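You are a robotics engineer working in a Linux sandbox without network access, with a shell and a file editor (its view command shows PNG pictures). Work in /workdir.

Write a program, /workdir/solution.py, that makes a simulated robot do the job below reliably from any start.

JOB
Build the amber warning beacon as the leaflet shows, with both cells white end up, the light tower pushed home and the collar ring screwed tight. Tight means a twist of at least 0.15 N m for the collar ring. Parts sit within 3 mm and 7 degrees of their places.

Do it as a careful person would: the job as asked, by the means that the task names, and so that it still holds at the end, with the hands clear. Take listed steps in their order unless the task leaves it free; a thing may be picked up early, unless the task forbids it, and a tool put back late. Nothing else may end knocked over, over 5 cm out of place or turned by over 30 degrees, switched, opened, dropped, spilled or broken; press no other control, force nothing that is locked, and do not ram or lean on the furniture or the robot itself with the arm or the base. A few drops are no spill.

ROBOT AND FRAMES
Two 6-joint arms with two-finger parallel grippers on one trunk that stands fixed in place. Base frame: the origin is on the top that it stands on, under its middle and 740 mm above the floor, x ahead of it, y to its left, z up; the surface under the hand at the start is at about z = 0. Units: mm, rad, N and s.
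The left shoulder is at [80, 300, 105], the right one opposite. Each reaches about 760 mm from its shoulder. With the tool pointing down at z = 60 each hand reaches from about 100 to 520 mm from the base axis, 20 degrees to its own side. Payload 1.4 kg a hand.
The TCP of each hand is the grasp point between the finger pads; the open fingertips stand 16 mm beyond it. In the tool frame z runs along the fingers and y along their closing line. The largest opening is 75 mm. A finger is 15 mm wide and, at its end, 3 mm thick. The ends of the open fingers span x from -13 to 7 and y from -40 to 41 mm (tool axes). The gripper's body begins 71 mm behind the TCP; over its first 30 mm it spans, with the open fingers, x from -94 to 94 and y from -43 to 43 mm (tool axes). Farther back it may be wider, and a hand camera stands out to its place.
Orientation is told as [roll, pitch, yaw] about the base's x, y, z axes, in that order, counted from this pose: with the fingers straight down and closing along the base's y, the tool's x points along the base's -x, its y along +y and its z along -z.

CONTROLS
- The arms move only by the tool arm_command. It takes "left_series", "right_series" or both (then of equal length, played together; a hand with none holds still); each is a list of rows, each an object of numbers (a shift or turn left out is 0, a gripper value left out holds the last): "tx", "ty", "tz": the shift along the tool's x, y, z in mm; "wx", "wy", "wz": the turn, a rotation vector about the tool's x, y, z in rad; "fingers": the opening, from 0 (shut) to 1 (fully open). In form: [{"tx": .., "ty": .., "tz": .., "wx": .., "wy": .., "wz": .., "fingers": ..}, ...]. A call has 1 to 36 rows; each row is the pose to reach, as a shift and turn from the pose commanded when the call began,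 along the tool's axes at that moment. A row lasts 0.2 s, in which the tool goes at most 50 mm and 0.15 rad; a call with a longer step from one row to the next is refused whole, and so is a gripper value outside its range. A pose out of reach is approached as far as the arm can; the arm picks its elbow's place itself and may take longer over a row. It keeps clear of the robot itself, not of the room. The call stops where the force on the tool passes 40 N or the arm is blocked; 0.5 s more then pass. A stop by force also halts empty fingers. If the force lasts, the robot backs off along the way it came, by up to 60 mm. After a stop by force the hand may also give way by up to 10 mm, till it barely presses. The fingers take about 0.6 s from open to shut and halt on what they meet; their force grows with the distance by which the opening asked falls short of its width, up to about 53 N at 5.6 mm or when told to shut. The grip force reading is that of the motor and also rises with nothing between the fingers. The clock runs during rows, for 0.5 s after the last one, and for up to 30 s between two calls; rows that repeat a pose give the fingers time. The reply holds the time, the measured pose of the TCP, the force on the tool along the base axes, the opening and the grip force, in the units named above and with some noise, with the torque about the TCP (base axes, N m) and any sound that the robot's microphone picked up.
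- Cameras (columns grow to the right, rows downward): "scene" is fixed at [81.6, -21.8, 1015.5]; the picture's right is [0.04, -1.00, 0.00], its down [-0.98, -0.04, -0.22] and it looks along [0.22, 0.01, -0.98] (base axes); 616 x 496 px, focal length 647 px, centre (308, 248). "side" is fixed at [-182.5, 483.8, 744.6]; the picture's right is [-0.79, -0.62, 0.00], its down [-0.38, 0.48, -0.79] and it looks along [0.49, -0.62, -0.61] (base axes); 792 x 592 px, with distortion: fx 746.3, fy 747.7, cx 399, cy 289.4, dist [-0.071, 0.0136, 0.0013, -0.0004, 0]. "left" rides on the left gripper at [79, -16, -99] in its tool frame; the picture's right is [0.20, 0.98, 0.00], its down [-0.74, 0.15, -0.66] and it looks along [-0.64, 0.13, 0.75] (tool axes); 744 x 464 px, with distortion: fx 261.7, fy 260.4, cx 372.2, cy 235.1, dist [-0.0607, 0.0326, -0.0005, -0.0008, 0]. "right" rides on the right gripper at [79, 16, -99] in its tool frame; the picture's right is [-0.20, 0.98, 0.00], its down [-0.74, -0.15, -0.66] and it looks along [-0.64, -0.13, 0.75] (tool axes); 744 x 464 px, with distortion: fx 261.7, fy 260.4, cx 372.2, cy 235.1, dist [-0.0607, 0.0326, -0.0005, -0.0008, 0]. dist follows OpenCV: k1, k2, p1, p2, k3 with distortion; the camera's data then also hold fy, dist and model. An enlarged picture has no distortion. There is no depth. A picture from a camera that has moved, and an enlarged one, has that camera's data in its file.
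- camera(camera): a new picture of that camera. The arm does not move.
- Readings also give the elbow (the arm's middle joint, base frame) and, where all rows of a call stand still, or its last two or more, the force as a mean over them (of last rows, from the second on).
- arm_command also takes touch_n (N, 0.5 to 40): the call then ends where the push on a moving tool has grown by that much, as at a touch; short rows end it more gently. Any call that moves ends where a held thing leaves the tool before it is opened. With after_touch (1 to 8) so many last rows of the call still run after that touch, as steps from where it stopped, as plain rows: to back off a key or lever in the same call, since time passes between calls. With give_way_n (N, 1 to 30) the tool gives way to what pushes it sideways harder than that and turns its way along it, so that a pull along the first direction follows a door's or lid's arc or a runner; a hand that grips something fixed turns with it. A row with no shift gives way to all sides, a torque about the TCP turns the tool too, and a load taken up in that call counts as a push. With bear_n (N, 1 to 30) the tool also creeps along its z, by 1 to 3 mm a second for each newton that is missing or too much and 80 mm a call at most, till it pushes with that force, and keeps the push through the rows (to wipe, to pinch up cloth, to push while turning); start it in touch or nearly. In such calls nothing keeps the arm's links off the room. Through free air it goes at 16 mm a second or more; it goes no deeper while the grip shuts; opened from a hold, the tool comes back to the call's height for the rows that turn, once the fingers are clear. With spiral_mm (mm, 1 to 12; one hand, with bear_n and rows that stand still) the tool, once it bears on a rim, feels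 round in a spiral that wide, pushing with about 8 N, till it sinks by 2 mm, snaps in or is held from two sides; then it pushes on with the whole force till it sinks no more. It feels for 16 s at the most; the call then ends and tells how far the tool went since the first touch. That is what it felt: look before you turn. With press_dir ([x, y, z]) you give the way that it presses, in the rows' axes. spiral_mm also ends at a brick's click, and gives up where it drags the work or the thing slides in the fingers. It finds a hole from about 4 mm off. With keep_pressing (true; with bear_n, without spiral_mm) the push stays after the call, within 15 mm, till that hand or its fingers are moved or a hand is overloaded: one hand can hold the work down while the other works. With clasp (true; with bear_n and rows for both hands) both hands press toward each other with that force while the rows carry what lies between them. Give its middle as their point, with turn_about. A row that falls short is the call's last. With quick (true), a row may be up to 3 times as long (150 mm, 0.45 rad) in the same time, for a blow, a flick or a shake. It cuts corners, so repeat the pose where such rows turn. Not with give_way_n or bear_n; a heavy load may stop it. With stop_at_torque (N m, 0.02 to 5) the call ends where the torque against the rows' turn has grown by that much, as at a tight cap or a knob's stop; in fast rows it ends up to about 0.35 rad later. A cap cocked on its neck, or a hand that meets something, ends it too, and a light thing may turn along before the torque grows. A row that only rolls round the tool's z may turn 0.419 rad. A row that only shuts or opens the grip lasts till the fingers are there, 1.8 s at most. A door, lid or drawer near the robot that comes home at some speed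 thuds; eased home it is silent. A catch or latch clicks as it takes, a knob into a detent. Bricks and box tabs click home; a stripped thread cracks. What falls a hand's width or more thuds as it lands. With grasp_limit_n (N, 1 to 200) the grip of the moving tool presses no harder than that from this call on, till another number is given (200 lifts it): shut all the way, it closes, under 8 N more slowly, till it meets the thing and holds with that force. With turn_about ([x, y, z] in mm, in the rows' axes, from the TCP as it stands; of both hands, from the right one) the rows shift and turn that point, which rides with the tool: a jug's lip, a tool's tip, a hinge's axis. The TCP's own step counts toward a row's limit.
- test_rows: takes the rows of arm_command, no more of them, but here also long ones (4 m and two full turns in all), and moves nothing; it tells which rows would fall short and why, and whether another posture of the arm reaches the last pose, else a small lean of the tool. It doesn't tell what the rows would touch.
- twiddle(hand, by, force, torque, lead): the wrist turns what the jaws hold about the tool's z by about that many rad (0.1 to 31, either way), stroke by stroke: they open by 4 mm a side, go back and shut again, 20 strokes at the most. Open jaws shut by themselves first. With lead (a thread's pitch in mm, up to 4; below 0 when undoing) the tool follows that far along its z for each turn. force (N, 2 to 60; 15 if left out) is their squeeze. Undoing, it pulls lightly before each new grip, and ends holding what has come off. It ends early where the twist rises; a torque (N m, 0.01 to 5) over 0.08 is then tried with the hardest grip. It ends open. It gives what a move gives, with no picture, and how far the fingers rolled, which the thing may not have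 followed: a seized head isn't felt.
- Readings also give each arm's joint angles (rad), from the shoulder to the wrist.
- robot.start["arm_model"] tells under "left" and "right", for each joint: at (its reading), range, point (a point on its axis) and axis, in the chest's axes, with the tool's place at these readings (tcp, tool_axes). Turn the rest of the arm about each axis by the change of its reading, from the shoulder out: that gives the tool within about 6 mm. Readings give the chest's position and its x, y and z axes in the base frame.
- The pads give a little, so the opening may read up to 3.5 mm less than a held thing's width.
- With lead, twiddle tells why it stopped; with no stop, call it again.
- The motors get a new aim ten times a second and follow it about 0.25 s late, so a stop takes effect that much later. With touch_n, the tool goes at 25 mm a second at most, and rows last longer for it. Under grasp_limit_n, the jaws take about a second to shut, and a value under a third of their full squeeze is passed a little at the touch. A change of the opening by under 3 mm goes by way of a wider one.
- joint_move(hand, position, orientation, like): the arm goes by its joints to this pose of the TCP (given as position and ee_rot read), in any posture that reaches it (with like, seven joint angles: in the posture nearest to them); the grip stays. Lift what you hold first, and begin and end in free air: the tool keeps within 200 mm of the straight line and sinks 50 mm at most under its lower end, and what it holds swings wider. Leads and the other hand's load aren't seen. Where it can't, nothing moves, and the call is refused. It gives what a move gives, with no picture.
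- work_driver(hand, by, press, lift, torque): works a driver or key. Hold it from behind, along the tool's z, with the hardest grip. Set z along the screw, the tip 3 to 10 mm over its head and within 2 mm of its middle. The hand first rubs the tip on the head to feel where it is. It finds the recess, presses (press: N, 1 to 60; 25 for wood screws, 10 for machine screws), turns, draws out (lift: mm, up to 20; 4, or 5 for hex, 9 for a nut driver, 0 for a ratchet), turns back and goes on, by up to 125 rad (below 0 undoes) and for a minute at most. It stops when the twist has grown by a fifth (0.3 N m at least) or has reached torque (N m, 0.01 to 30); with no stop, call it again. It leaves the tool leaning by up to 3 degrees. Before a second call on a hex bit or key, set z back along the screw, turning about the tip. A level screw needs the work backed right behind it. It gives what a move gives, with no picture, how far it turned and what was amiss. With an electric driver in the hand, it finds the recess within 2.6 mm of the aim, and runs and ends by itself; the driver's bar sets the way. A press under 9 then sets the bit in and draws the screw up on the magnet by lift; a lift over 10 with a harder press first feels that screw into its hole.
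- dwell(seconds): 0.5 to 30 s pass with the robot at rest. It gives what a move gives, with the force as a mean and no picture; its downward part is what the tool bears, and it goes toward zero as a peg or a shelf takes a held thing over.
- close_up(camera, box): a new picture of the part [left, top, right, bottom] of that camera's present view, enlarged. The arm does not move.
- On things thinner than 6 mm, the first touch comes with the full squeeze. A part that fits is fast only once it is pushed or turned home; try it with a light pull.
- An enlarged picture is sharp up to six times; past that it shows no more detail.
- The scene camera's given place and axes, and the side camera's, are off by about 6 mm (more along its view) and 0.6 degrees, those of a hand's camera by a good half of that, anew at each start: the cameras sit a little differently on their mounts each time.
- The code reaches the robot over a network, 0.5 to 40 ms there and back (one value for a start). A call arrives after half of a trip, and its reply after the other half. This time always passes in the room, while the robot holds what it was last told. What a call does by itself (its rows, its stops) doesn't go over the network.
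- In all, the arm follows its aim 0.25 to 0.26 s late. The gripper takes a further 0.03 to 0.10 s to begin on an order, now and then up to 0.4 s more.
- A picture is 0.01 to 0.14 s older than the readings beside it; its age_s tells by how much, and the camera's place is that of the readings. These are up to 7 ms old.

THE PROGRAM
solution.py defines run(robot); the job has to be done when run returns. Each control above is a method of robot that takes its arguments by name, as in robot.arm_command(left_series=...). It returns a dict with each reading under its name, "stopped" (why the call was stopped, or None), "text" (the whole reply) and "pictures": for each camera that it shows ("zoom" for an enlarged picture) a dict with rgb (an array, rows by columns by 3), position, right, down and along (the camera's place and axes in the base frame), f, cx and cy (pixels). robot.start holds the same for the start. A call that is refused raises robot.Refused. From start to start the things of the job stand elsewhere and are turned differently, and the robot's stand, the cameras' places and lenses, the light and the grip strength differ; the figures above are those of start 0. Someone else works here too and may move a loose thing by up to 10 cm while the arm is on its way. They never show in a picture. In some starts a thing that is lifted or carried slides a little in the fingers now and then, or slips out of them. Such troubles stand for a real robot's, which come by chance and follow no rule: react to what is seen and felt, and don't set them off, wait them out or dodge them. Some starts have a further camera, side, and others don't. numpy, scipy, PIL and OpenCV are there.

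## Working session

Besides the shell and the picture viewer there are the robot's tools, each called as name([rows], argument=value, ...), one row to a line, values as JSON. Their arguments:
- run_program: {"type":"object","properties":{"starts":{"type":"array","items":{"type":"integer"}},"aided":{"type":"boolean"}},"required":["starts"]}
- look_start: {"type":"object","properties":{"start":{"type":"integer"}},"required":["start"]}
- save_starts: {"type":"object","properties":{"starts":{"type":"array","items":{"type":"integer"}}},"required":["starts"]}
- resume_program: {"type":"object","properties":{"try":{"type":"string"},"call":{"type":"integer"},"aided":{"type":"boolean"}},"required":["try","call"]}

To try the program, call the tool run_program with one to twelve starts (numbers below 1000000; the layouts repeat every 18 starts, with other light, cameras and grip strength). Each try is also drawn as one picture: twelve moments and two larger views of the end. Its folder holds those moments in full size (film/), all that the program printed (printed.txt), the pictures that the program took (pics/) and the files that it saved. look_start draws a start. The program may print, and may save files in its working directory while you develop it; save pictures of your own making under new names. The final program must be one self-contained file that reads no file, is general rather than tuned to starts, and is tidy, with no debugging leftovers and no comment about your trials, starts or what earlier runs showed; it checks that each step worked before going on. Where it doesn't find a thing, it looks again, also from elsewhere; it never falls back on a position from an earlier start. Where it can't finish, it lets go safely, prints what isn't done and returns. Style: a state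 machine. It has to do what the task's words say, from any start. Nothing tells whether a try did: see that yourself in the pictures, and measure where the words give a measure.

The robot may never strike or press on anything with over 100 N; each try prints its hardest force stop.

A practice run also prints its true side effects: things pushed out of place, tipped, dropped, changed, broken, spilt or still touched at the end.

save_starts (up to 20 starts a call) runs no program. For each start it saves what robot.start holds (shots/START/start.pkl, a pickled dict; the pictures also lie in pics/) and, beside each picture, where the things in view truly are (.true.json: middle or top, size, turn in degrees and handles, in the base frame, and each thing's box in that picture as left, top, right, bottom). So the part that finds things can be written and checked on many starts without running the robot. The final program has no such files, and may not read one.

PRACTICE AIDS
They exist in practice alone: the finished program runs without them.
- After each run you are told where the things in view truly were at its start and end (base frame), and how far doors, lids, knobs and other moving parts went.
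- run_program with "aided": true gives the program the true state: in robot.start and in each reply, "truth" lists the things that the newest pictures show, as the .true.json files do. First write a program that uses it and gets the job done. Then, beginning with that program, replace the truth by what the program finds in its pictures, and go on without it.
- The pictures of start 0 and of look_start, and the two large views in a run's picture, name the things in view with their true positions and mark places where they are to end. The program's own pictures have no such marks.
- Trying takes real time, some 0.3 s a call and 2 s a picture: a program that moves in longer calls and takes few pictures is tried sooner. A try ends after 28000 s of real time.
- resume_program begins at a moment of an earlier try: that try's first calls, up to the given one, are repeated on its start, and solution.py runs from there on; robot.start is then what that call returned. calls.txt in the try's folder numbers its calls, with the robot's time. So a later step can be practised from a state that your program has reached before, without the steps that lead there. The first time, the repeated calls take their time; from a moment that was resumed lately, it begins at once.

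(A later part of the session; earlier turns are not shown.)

View /workdir/pics/scenes0.png

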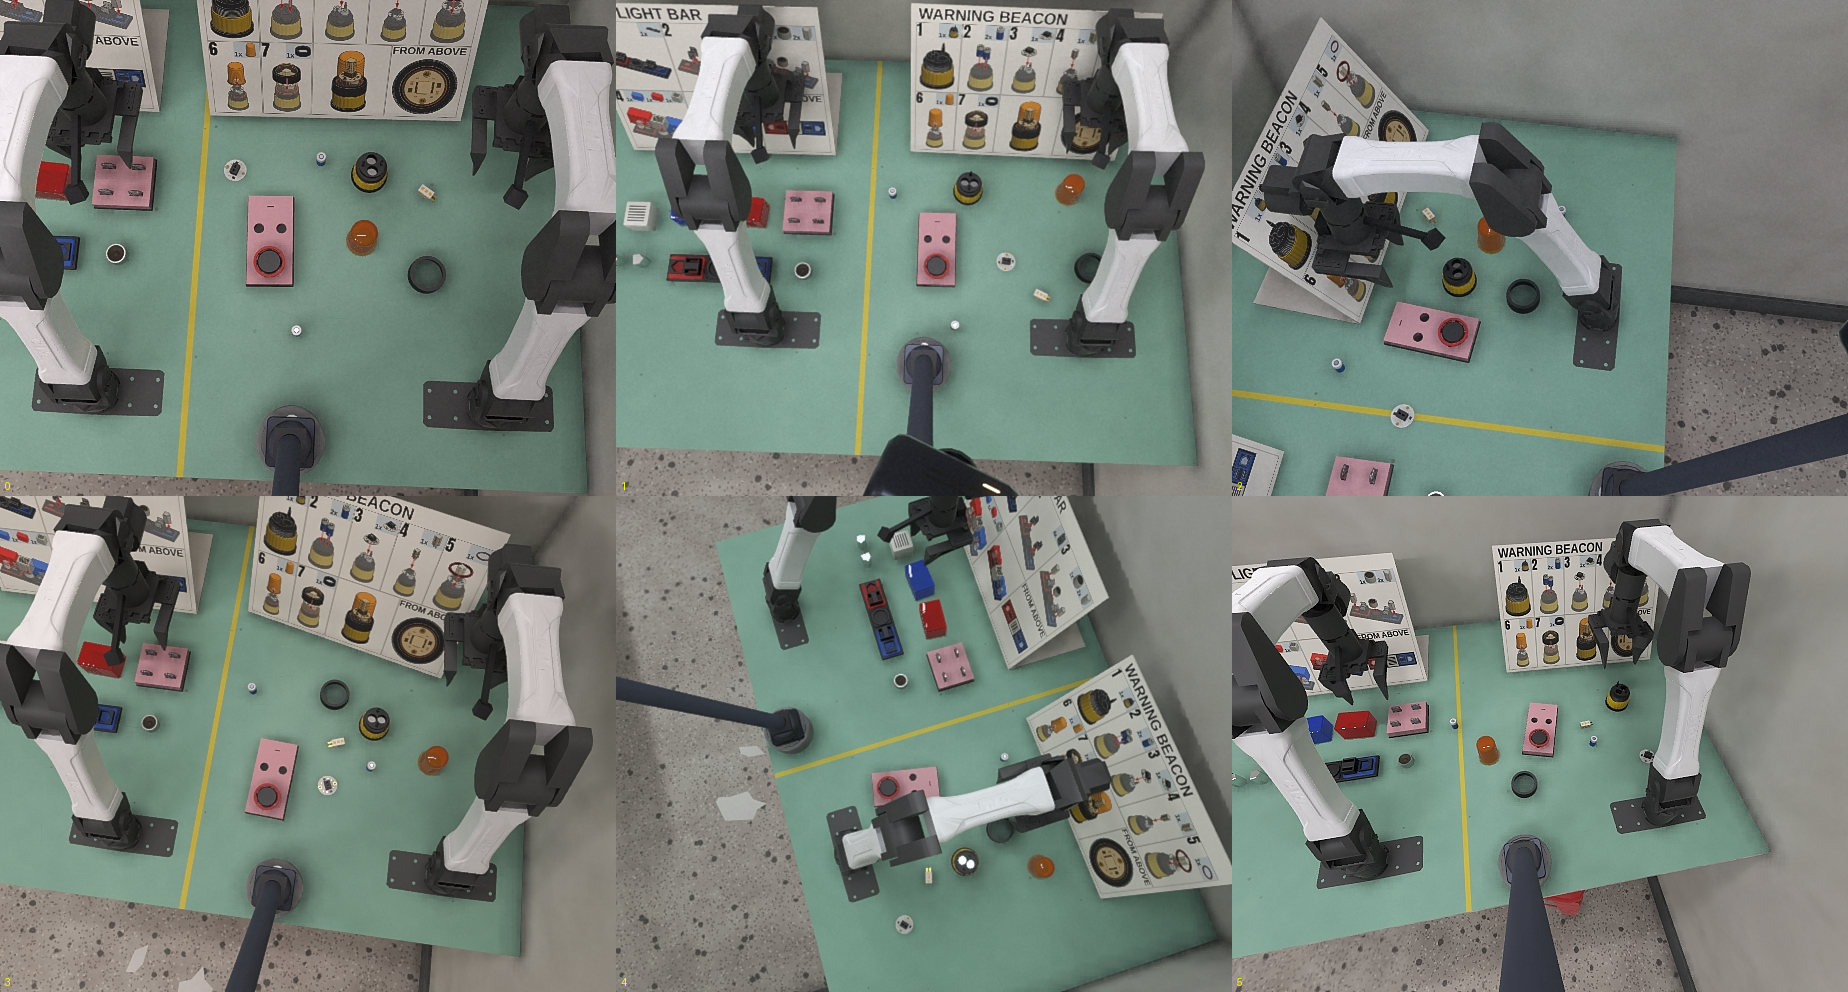

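View /workdir/pics/scenes1.png

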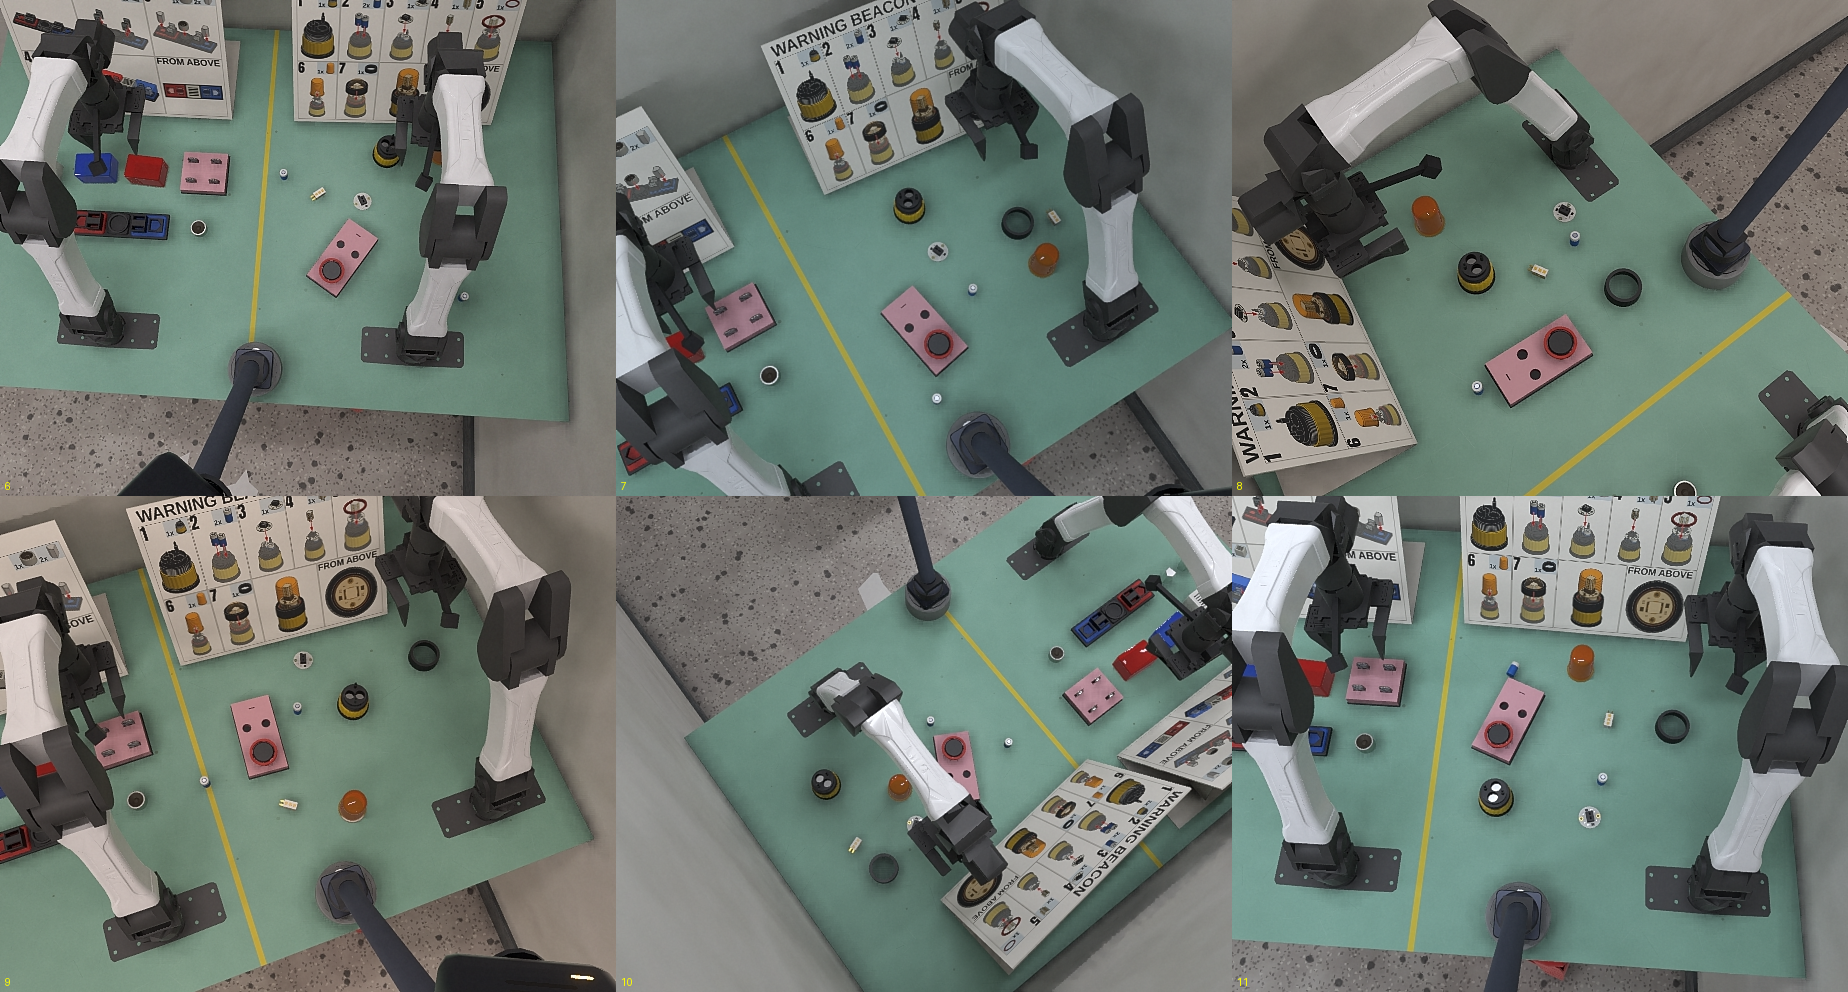

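View /workdir/pics/scenes2.png

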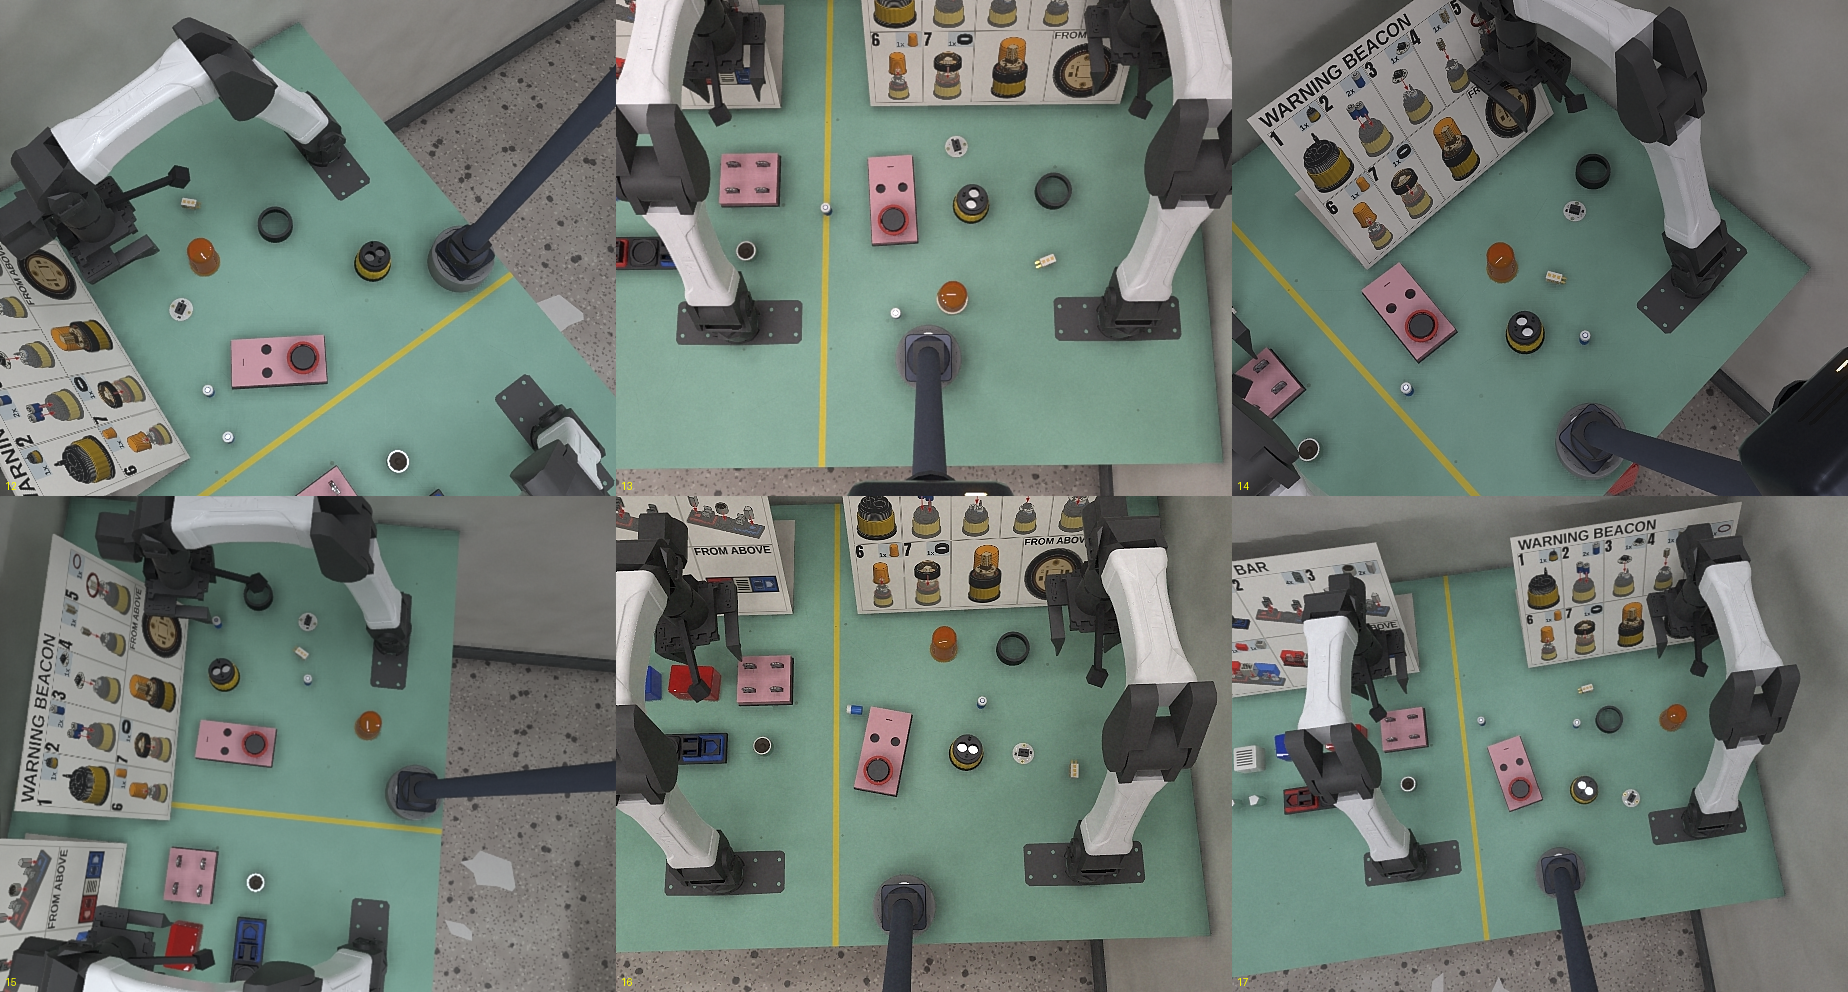

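```bash
cd /workdir && cat > solution.py <<'E'
import numpy as np, json
from PIL import Image
def run(robot):
    s=robot.start
    print(json.dumps(s.get('truth'),indent=0)[:6000])
    r=robot.close_up(camera='side',box=[10,90,350,350]); print(r['text'])
    print({k:v for k,v in r['pictures']['zoom'].items() if k!='rgb'}, r['pictures']['zoom']['rgb'].shape)
    r=robot.close_up(camera='scene',box=[200,0,340,125])
    r=robot.close_up(camera='scene',box=[330,0,470,125])
    r=robot.close_up(camera='side',box=[250,280,410,400])
    r=robot.close_up(camera='side',box=[235,380,385,490])
    r=robot.close_up(camera='scene',box=[310,140,445,215])
    r=robot.close_up(camera='right',box=[440,60,744,250])
    r=robot.close_up(camera='left',box=[90,100,210,190])
    r=robot.close_up(camera='side',box=[60,140,190,280])
    r=robot.close_up(camera='side',box=[160,100,300,250])
    r=robot.close_up(camera='side',box=[200,190,340,330])
E
```

```text
(no output)
```

run_program(starts=[0], aided=true)

```text
start 0: the program ran to its end; ended at 0 s after 11 calls; force stops 0; side effects: none; picture: runs/002_start0/film.png
truly, at the start (base frame, mm): beacon base middle [424.0, -110.0, 37.0], turned 5.0 degrees; blue cell middle [445.0, -30.0, 14.0], turned -137.0 degrees; blue cell middle [162.0, -1.0, 14.0], turned 59.0 degrees; round flasher board middle [424.0, 112.0, 6.0], turned -21.0 degrees; seal ring middle [268.0, 46.0, 27.0], turned 92.0 degrees; amber lens middle [313.0, -100.0, 31.0], turned 10.0 degrees; light tower middle [394.0, -206.0, 7.0], turned 144.0 degrees; collar ring middle [260.0, -204.0, 10.0], turned -178.0 degrees; flasher board middle [416.0, 314.0, 21.0], turned -90.0 degrees; flasher board middle [372.0, 314.0, 21.0], turned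 -90.0 degrees; flasher board middle [416.0, 266.0, 21.0], turned -90.0 degrees; flasher board middle [372.0, 266.0, 21.0], turned -90.0 degrees; parts holder middle [393.0, 290.0, 10.0], turned -90.0 degrees; red lens middle [388.0, 410.0, 22.0], turned -94.0 degrees; speaker middle [273.0, 290.0, 9.0], turned 90.0 degrees; light bar base middle [273.0, 455.0, 16.0], turned -90.0 degrees
truly, at the end (base frame, mm): beacon base middle [424.0, -110.0, 37.0], turned 5.0 degrees; blue cell middle [445.0, -30.0, 14.0], turned -137.0 degrees; blue cell middle [162.0, -1.0, 14.0], turned 59.0 degrees; round flasher board middle [424.0, 112.0, 6.0], turned -21.0 degrees; seal ring middle [268.0, 46.0, 27.0], turned 92.0 degrees; amber lens middle [313.0, -100.0, 31.0], turned 10.0 degrees; light tower middle [394.0, -206.0, 7.0], turned 144.0 degrees; collar ring middle [260.0, -204.0, 10.0], turned -178.0 degrees; flasher board middle [416.0, 314.0, 21.0], turned -90.0 degrees; flasher board middle [372.0, 314.0, 21.0], turned -90.0 degrees; flasher board middle [416.0, 266.0, 21.0], turned -90.0 degrees; flasher board middle [372.0, 266.0, 21.0], turned -90.0 degrees; parts holder middle [393.0, 290.0, 10.0], turned -90.0 degrees; red lens middle [388.0, 410.0, 22.0], turned -94.0 degrees; speaker middle [273.0, 290.0, 9.0], turned 90.0 degrees; light bar base middle [273.0, 455.0, 16.0], turned -90.0 degrees
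oot_top_z": [
0.0,
74.0
]
},
{
"name": "blue cell",
"centre": [
445.0,
-30.0,
14.0
],
"size": [
15.0,
15.0,
27.0
],
"yaw": -137.0,
"tilt": 0,
"foot_top_z": [
0.0,
27.0
]
},
{
"name": "blue cell",
"centre": [
162.0,
-1.0,
14.0
],
"size": [
15.0,
15.0,
27.0
],
"yaw": 59.0,
"tilt": 0,
"foot_top_z": [
0.0,
27.0
]
},
{
"name": "round flasher board",
"centre": [
424.0,
112.0,
6.0
],
"size": [
36.0,
36.0,
12.0
],
"yaw": -21.0,
"tilt": 0,
"foot_top_z": [
0.0,
12.0
]
},
{
"name": "seal ring",
"centre": [
268.0,
46.0,
27.0
],
"size": [
50.0,
50.0,
4.0
],
"yaw": 92.0,
"tilt": 0,
"foot_top_z": [
25.0,
29.0
]
},
{
"name": "amber lens",
"centre": [
313.0,
-100.0,
31.0
],
"size": [
50.0,
50.0,
62.0
],
"yaw": 10.0,
"tilt": 0,
"foot_top_z": [
0.0,
62.0
]
},
{
"name": "light tower",
"centre": [
394.0,
-206.0,
7.0
],
"size": [
13.0,
13.0,
32.0
],
"yaw": 144.0,
"tilt": 90,
"foot_top_z": [
0.0,
13.0
]
},
{
"name": "collar ring",
"centre": [
260.0,
-204.0,
10.0
],
"size": [
59.0,
59.0,
20.0
],
"yaw": -178.0,
"tilt": 0,
"foot_top_z": [
0.0,
20.0
]
},
{
"name": "flasher board",
"centre": [
416.0,
314.0,
21.0
],
"size": [
21.0,
6.0,
34.0
],
"yaw": -90.0,
"tilt": 2,
"foot_top_z": [
4.0,
38.0
]
},
{
"name": "flasher board",
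"centre": [
372.0,
314.0,
21.0
],
"size": [
21.0,
6.0,
34.0
],
"yaw": -90.0,
"tilt": 2,
"foot_top_z": [
4.0,
38.0
]
},
{
"name": "flasher board",
"centre": [
416.0,
266.0,
21.0
],
"size": [
21.0,
6.0,
34.0
],
"yaw": -90.0,
"tilt": 2,
"foot_top_z": [
4.0,
38.0
]
},
{
"name": "flasher board",
"centre": [
372.0,
266.0,
21.0
],
"size": [
21.0,
6.0,
34.0
],
"yaw": -90.0,
"tilt": 2,
"foot_top_z": [
4.0,
38.0
]
},
{
"name": "parts holder",
"centre": [
393.0,
290.0,
10.0
],
"size": [
96.0,
88.0,
20.0
],
"yaw": -90.0,
"tilt": 0,
"foot_top_z": [
0.0,
20.0
]
},
{
"name": "red lens",
"centre": [
388.0,
410.0,
22.0
],
"size": [
74.0,
50.0,
44.0
],
"yaw": -94.0,
"tilt": 0,
"foot_top_z": [
0.0,
44.0
]
},
{
"name": "speaker",
"centre": [
273.0,
290.0,
9.0
],
"size": [
31.0,
31.0,
18.0
],
"yaw": 90.0,
"tilt": 0,
"foot_top_z": [
0.0,
18.0
]
},
{
"name": "light bar base",
"centre": [
273.0,
455.0,
16.0
],
"size": [
202.0,
54.0,
31.0
],
"yaw": -90.0,
"tilt": 0,
"foot_top_z": [
0.0,
31.0
]
}
]
2.21 times; it has an f, cx and cy of its own
{'position': array([-182.5,  483.8,  744.6]), 'right': array([-0.7881, -0.6155,  0.    ]), 'down': array([-0.3751,  0.4803, -0.7928]), 'along': array([ 0.488 , -0.6248, -0.6095]), 'f': 1650.6, 'cx': 890.9, 'cy': 451.8, 'age_s': 0.029} (588, 792, 3)
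```

```bash
cd /workdir; ls -R runs/002_start0; cat runs/002_start0/calls.txt; cat runs/002_start0/pics/001*.json
```

```text
runs/002_start0:
calls.txt
film
film.png
pics
printed.txt
solution.py

runs/002_start0/film:
00_0s.png
01_0s.png
02_0s.png
03_0s.png
04_0s.png
05_0s.png
06_0s.png
07_0s.png
08_0s.png
09_0s.png
10_0s.png
11_0s.png

runs/002_start0/pics:
000_left.json
000_left.png
000_right.json
000_right.png
000_scene.json
000_scene.png
000_side.json
000_side.png
001_zoom.json
001_zoom.png
002_zoom.json
002_zoom.png
003_zoom.json
003_zoom.png
004_zoom.json
004_zoom.png
005_zoom.json
005_zoom.png
006_zoom.json
006_zoom.png
007_zoom.json
007_zoom.png
008_zoom.json
008_zoom.png
009_zoom.json
009_zoom.png
010_zoom.json
010_zoom.png
011_zoom.json
011_zoom.png
1 0.1 s close_up
2 0.1 s close_up
3 0.1 s close_up
4 0.2 s close_up
5 0.2 s close_up
6 0.3 s close_up
7 0.3 s close_up
8 0.3 s close_up
9 0.3 s close_up
10 0.4 s close_up
11 0.4 s close_up
{"position": [-182.5, 483.8, 744.6], "right": [-0.7881, -0.6155, 0.0], "down": [-0.3751, 0.4803, -0.7928], "along": [0.488, -0.6248, -0.6095], "f": 1650.6, "cx": 890.9, "cy": 451.8, "age_s": 0.029}
```

View /workdir/runs/002_start0/film.png

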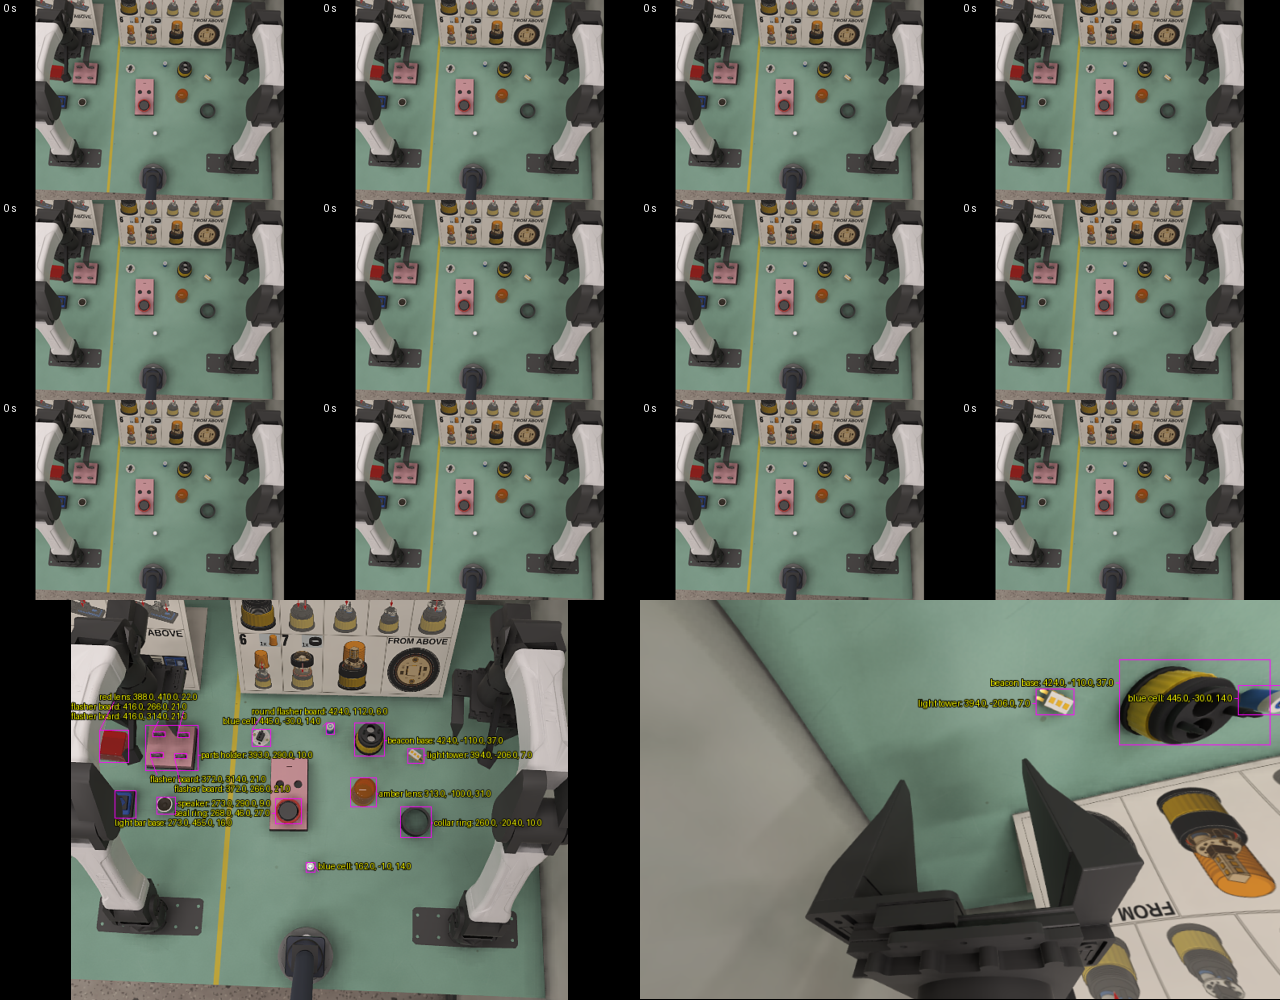

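View /workdir/runs/002_start0/pics/001_zoom.png

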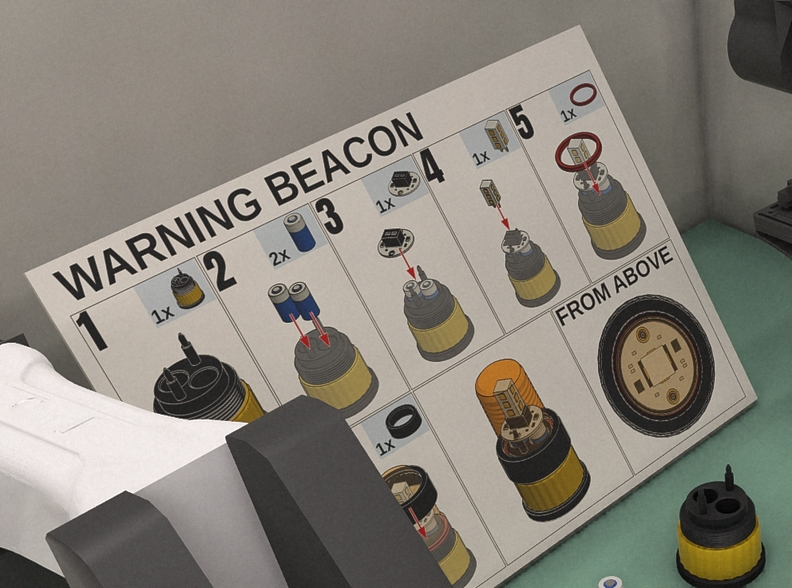

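```bash
cd /workdir && cat > mont.py <<'E'
import sys
from PIL import Image, ImageDraw
def mont(files,out,cols=2,w=None):
    ims=[Image.open(f).convert('RGB') for f in files]
    if w: ims=[i.resize((w,int(i.height*w/i.width)),Image.LANCZOS) for i in ims]
    W=max(i.width for i in ims); H=max(i.height for i in ims)
    rows=(len(ims)+cols-1)//cols
    M=Image.new('RGB',(W*cols,H*rows))
    for k,i in enumerate(ims):
        ImageDraw.Draw(i).text((4,4),'/'.join(files[k].split('/')[-3:]).replace('/pics',''),fill=(255,255,0))
        M.paste(i,((k%cols)*W,(k//cols)*H))
    M.save(out)
if __name__=='__main__':
    out=sys.argv[1]; cols=int(sys.argv[2]); w=int(sys.argv[3]) or None
    mont(sys.argv[4:],out,cols,w)
E
P=runs/002_start0/pics; python3 mont.py pics/m1.png 2 0 $P/002_zoom.png $P/003_zoom.png $P/010_zoom.png $P/011_zoom.png; python3 mont.py pics/m2.png 2 0 $P/004_zoom.png $P/005_zoom.png $P/007_zoom.png $P/008_zoom.png
```

```text
(no output)
```

View /workdir/pics/m1.png

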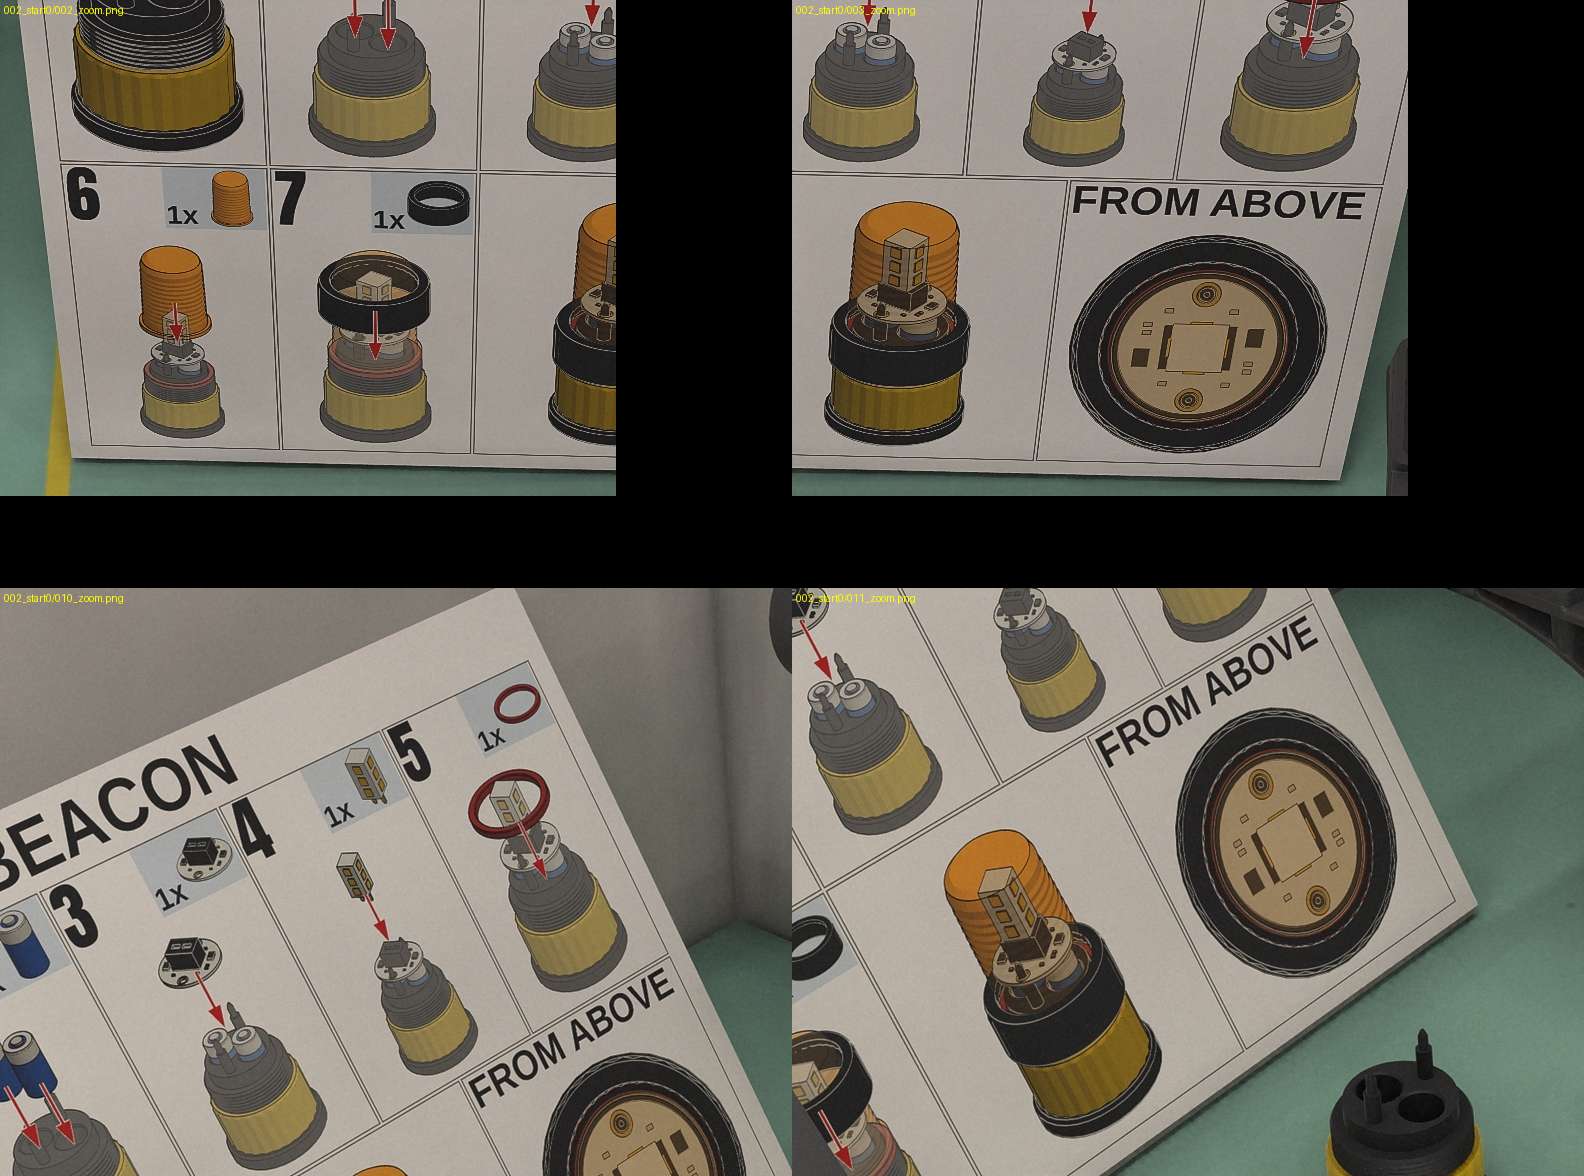

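View /workdir/pics/m2.png

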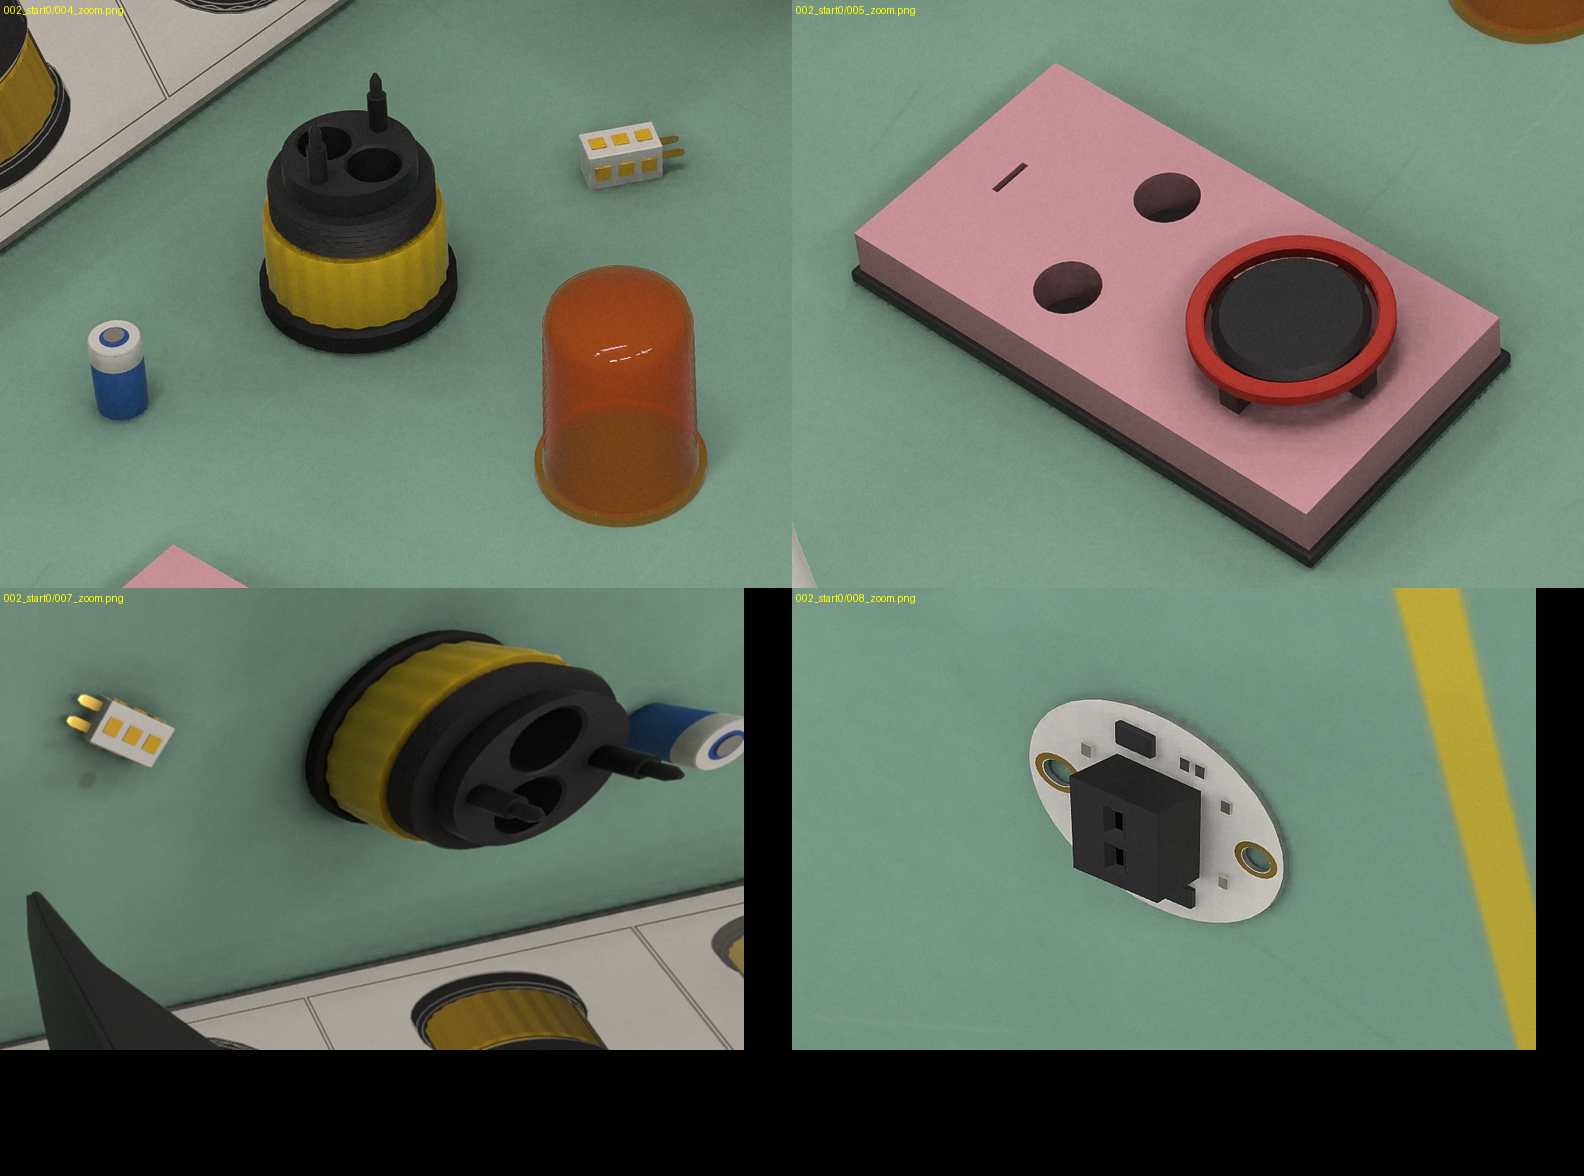

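```bash
cd /workdir
cat > kin.py <<'E'
import numpy as np, pickle
from scipy.spatial.transform import Rotation as Rot
def rv(v): return Rot.from_rotvec(v).as_matrix()
class Kin:
    def __init__(s,start,hand):
        m=start['arm_model'][hand]; idx=[0,1,3,4,5,6]
        C=np.array(start['chest axes']).T; c=np.array(start['chest position'])
        s.at=np.array(m['at'])[idx]; s.rng=np.array(m['range'])[idx]
        s.pt=np.array(m['point'])[idx]@C.T+c; s.ax=np.array(m['axis'])[idx]@C.T
        s.ax/=np.linalg.norm(s.ax,axis=1)[:,None]
        s.M=np.eye(4); u,_,v=np.linalg.svd(C@np.array(m['tool_axes']).T); s.M[:3,:3]=u@v; s.M[:3,3]=C@np.array(m['tcp'])+c
    def fk(s,q,jac=False):
        T=np.eye(4); A=[];P=[]
        for i in range(6):
            A.append(T[:3,:3]@s.ax[i]); P.append(T[:3,:3]@s.pt[i]+T[:3,3])
            E=np.eye(4); E[:3,:3]=rv(s.ax[i]*(q[i]-s.at[i])); E[:3,3]=s.pt[i]-E[:3,:3]@s.pt[i]
            T=T@E
        T=T@s.M
        if jac:
            A=np.array(A);P=np.array(P)
            return T,np.vstack([np.cross(A,T[:3,3]-P).T,A.T]),P
        return T
    def ik(s,T,q0,n=40):
        q=np.array(q0,float)
        for k in range(n):
            F,J,_=s.fk(q,True)
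            e=np.r_[T[:3,3]-F[:3,3],200*Rot.from_matrix(T[:3,:3]@F[:3,:3].T).as_rotvec()]
            if np.linalg.norm(e)<0.05: break
            J=J.copy(); J[3:]*=200
            d=np.linalg.solve(J.T@J+25*np.eye(6),J.T@e); d*=min(1,0.4/np.abs(d).max())
            q=np.clip(q+d,s.rng[:,0],s.rng[:,1])
        return q,np.linalg.norm(e)
R0=np.diag([-1.,1,-1])
def pose(p,rpy):
    T=np.eye(4); T[:3,:3]=Rot.from_euler('xyz',rpy).as_matrix()@R0; T[:3,3]=p; return T
if __name__=='__main__':
    np.set_printoptions(precision=3,suppress=True,linewidth=200)
    for s in range(18):
        d=pickle.load(open(f'shots/{s}/start.pkl','rb'))
        print(s,d['left_position'],d['right_position'],d['right_ee_rot'],d['chest position'],list(d['pictures']),[ (p['rgb'].shape[:2],p['f']) for p in d['pictures'].values()], d['arm_model']['right']['point'][0])
    d=pickle.load(open('shots/0/start.pkl','rb'))
    for h in ('left','right'):
        k=Kin(d,h); q=np.array([0,0,0,0,np.pi/2,0.])
        T,J,P=k.fk(q,True); print(T); print(P); print(J[3:].T)
    k=Kin(d,'right')
    for z in (10,30,60,90,120,150,180,210):
        o=''
        for r in range(60,560,20):
            q,e=k.ik(pose([60+r,-300,z],[0,0,0]),k.at)
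            o+=' %4.2f'%q[3] if e<0.5 else '    -'
        print('%3d'%z,o)
    print('   ',''.join('%5d'%r for r in range(60,560,20)))
E
python3 kin.py
```

```text
0 [396.4, 296.8, 108.7] [398.9, -296.4, 117.2] [0.007, 0.029, 0.012] [0.1, -0.0, 104.9] ['scene', 'right', 'left', 'side'] [((496, 616), 647.2), ((464, 744), 261.7), ((464, 744), 261.7), ((592, 792), 746.3)] [60.0, -300.0, -40.9]
1 [398.3, 296.6, 108.6] [398.3, -296.5, 117.2] [0.005, 0.031, 0.0] [0.0, -0.1, 105.2] ['scene', 'right', 'left', 'side'] [((496, 616), 546.8), ((464, 744), 261.7), ((464, 744), 261.7), ((592, 792), 687.0)] [60.0, -300.0, -40.9]
2 [397.6, 296.4, 114.8] [397.0, -296.7, 118.2] [0.004, 0.039, -0.002] [0.0, 0.1, 104.8] ['scene', 'right', 'left', 'side'] [((496, 616), 681.4), ((464, 744), 261.7), ((464, 744), 261.7), ((592, 792), 746.3)] [60.0, -300.0, -40.9]
3 [398.1, 296.5, 120.0] [396.3, -297.3, 123.4] [0.002, 0.039, -0.007] [-0.2, -0.0, 104.9] ['scene', 'right', 'left', 'side'] [((496, 616), 503.0), ((464, 744), 261.7), ((464, 744), 261.7), ((592, 792), 746.3)] [60.0, -300.0, -40.9]
4 [398.6, 296.9, 108.9] [396.9, -297.0, 118.6] [0.001, 0.04, 0.002] [0.1, -0.1, 105.0] ['scene', 'right', 'left', 'side'] [((496, 616), 500.4), ((464, 744), 261.7), ((464, 744), 261.7), ((592, 792), 648.1)] [60.0, -300.0, -40.9]
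5 [397.2, 296.4, 105.5] [398.7, -296.8, 116.3] [0.004, 0.032, 0.0] [-0.0, -0.1, 104.9] ['scene', 'right', 'left', 'side'] [((496, 616), 299.3), ((464, 744), 261.7), ((464, 744), 261.7), ((592, 792), 746.3)] [60.0, -300.0, -40.9]
6 [397.3, 296.7, 109.5] [397.9, -296.3, 118.2] [0.005, 0.037, 0.0] [0.1, -0.1, 105.1] ['scene', 'right', 'left', 'side'] [((496, 616), 546.1), ((464, 744), 261.7), ((464, 744), 261.7), ((592, 792), 746.3)] [60.0, -300.0, -40.9]
7 [396.9, 296.8, 109.6] [397.5, -296.6, 117.8] [0.005, 0.037, 0.0] [-0.0, 0.1, 105.0] ['scene', 'right', 'left', 'side'] [((496, 616), 614.3), ((464, 744), 261.7), ((464, 744), 261.7), ((592, 792), 746.3)] [60.0, -300.0, -40.9]
8 [398.1, 296.6, 100.1] [397.8, -296.7, 118.4] [0.003, 0.033, 0.002] [-0.0, 0.1, 104.9] ['scene', 'right', 'left', 'side'] [((496, 616), 681.4), ((464, 744), 261.7), ((464, 744), 261.7), ((592, 792), 732.6)] [60.0, -300.0, -40.9]
9 [399.1, 296.9, 108.8] [397.6, -296.9, 117.7] [0.004, 0.037, -0.002] [0.1, 0.1, 105.1] ['scene', 'right', 'left', 'side'] [((496, 616), 564.7), ((464, 744), 261.7), ((464, 744), 261.7), ((592, 792), 746.3)] [60.0, -300.0, -40.9]
10 [397.3, 296.9, 108.1] [398.1, -296.5, 117.0] [0.005, 0.033, -0.002] [-0.1, -0.0, 104.9] ['scene', 'right', 'left', 'side'] [((496, 616), 671.5), ((464, 744), 261.7), ((464, 744), 261.7), ((592, 792), 657.7)] [60.0, -300.0, -40.9]
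11 [397.5, 296.4, 109.5] [397.5, -296.6, 117.9] [0.002, 0.038, -0.004] [-0.2, -0.0, 105.1] ['scene', 'right', 'left', 'side'] [((496, 616), 575.1), ((464, 744), 261.7), ((464, 744), 261.7), ((592, 792), 744.0)] [60.0, -300.0, -40.9]
12 [398.2, 296.3, 109.2] [397.7, -296.6, 117.6] [0.005, 0.037, 0.002] [0.2, -0.0, 105.1] ['scene', 'right', 'left', 'side'] [((496, 616), 681.4), ((464, 744), 261.7), ((464, 744), 261.7), ((592, 792), 746.3)] [60.0, -300.0, -40.9]
13 [397.9, 296.8, 110.3] [397.6, -296.8, 118.5] [0.004, 0.035, -0.002] [0.2, -0.1, 104.9] ['scene', 'right', 'left', 'side'] [((496, 616), 656.5), ((464, 744), 261.7), ((464, 744), 261.7), ((592, 792), 731.2)] [60.0, -300.0, -40.9]
14 [398.1, 296.5, 109.3] [397.4, -296.7, 118.6] [0.003, 0.035, -0.002] [-0.0, -0.0, 104.9] ['scene', 'right', 'left', 'side'] [((496, 616), 681.4), ((464, 744), 261.7), ((464, 744), 261.7), ((592, 792), 708.5)] [60.0, -300.0, -40.9]
15 [397.5, 296.8, 125.1] [398.2, -296.9, 128.3] [0.002, 0.021, -0.002] [-0.2, -0.2, 104.9] ['scene', 'right', 'left', 'side'] [((496, 616), 540.1), ((464, 744), 261.7), ((464, 744), 261.7), ((592, 792), 746.3)] [60.0, -300.0, -40.9]
16 [396.3, 296.4, 114.1] [396.8, -296.8, 119.0] [0.004, 0.04, -0.002] [0.0, 0.0, 105.0] ['scene', 'right', 'left', 'side'] [((496, 616), 604.4), ((464, 744), 261.7), ((464, 744), 261.7), ((592, 792), 746.3)] [60.0, -300.0, -40.9]
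17 [398.0, 296.3, 109.2] [397.3, -297.0, 118.1] [0.004, 0.035, 0.0] [0.1, -0.0, 104.8] ['scene', 'right', 'left', 'side'] [((496, 616), 502.9), ((464, 744), 261.7), ((464, 744), 261.7), ((592, 792), 746.3)] [60.0, -300.0, -40.9]
[[  1.      0.      0.     64.162]
 [ -0.      1.      0.    300.053]
 [ -0.     -0.      1.    854.107]
 [  0.      0.      0.      1.   ]]
[[ 60.1   300.     64.   ]
 [ 80.101 299.94  104.9  ]
 [ 80.107 299.942 368.965]
 [ 20.158 300.008 613.888]
 [-19.369 299.972 687.892]
 [ 20.135 300.03  723.124]]
[[ 0.  0. -1.]
 [ 0.  1.  0.]
 [ 0.  1. -0.]
 [ 0.  1. -0.]
 [-1.  0. -0.]
 [-0. -0. -1.]]
[[   1.       0.       0.      64.18 ]
 [  -0.       1.      -0.    -299.968]
 [  -0.       0.       1.     854.358]
 [   0.       0.       0.       1.   ]]
[[  60.1   -300.      64.   ]
 [  80.101 -299.954  104.9  ]
 [  80.115 -299.954  368.982]
 [  20.163 -299.963  614.007]
 [ -19.304 -300.043  688.043]
 [  20.241 -299.99   723.361]]
[[ 0.  0.  1.]
 [ 0.  1.  0.]
 [ 0.  1. -0.]
 [ 0.  1. -0.]
 [ 1. -0. -0.]
 [ 0. -0.  1.]]
 10  1.07 1.00 0.95 0.90 0.87 0.86 0.84 0.84 0.84 0.85 0.87 0.89 0.92 0.95 0.98 1.02 1.07 1.13 1.20 1.28 1.41    -    -    -    -
 30  1.17 1.10 1.05 1.00 0.97 0.95 0.94 0.93 0.93 0.94 0.95 0.97 0.99 1.02 1.05 1.09 1.14 1.20 1.27 1.36 1.52    -    -    -    -
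 60  1.30 1.24 1.18 1.14 1.11 1.08 1.07 1.06 1.06 1.06 1.07 1.08 1.10 1.13 1.16 1.20 1.25 1.31 1.39 1.50    -    -    -    -    -
 90  1.42 1.36 1.31 1.27 1.24 1.21 1.19 1.18 1.18 1.18 1.19 1.20 1.22 1.24 1.28 1.32 1.37 1.43 1.53    -    -    -    -    -    -
120  1.52 1.47 1.43 1.39 1.36 1.33 1.31 1.30 1.30 1.30 1.30 1.32 1.34 1.36 1.40 1.44 1.50    -    -    -    -    -    -    -    -
150     -    - 1.54 1.50 1.47 1.45 1.43 1.42 1.42 1.42 1.42 1.44 1.46 1.49 1.52    -    -    -    -    -    -    -    -    -    -
180     -    -    -    -    -    -    -    - 1.54    -    -    -    -    -    -    -    -    -    -    -    -    -    -    -    -
210     -    -    -    -    -    -    -    -    -    -    -    -    -    -    -    -    -    -    -    -    -    -    -    -    -
       60   80  100  120  140  160  180  200  220  240  260  280  300  320  340  360  380  400  420  440  460  480  500  520  540
```

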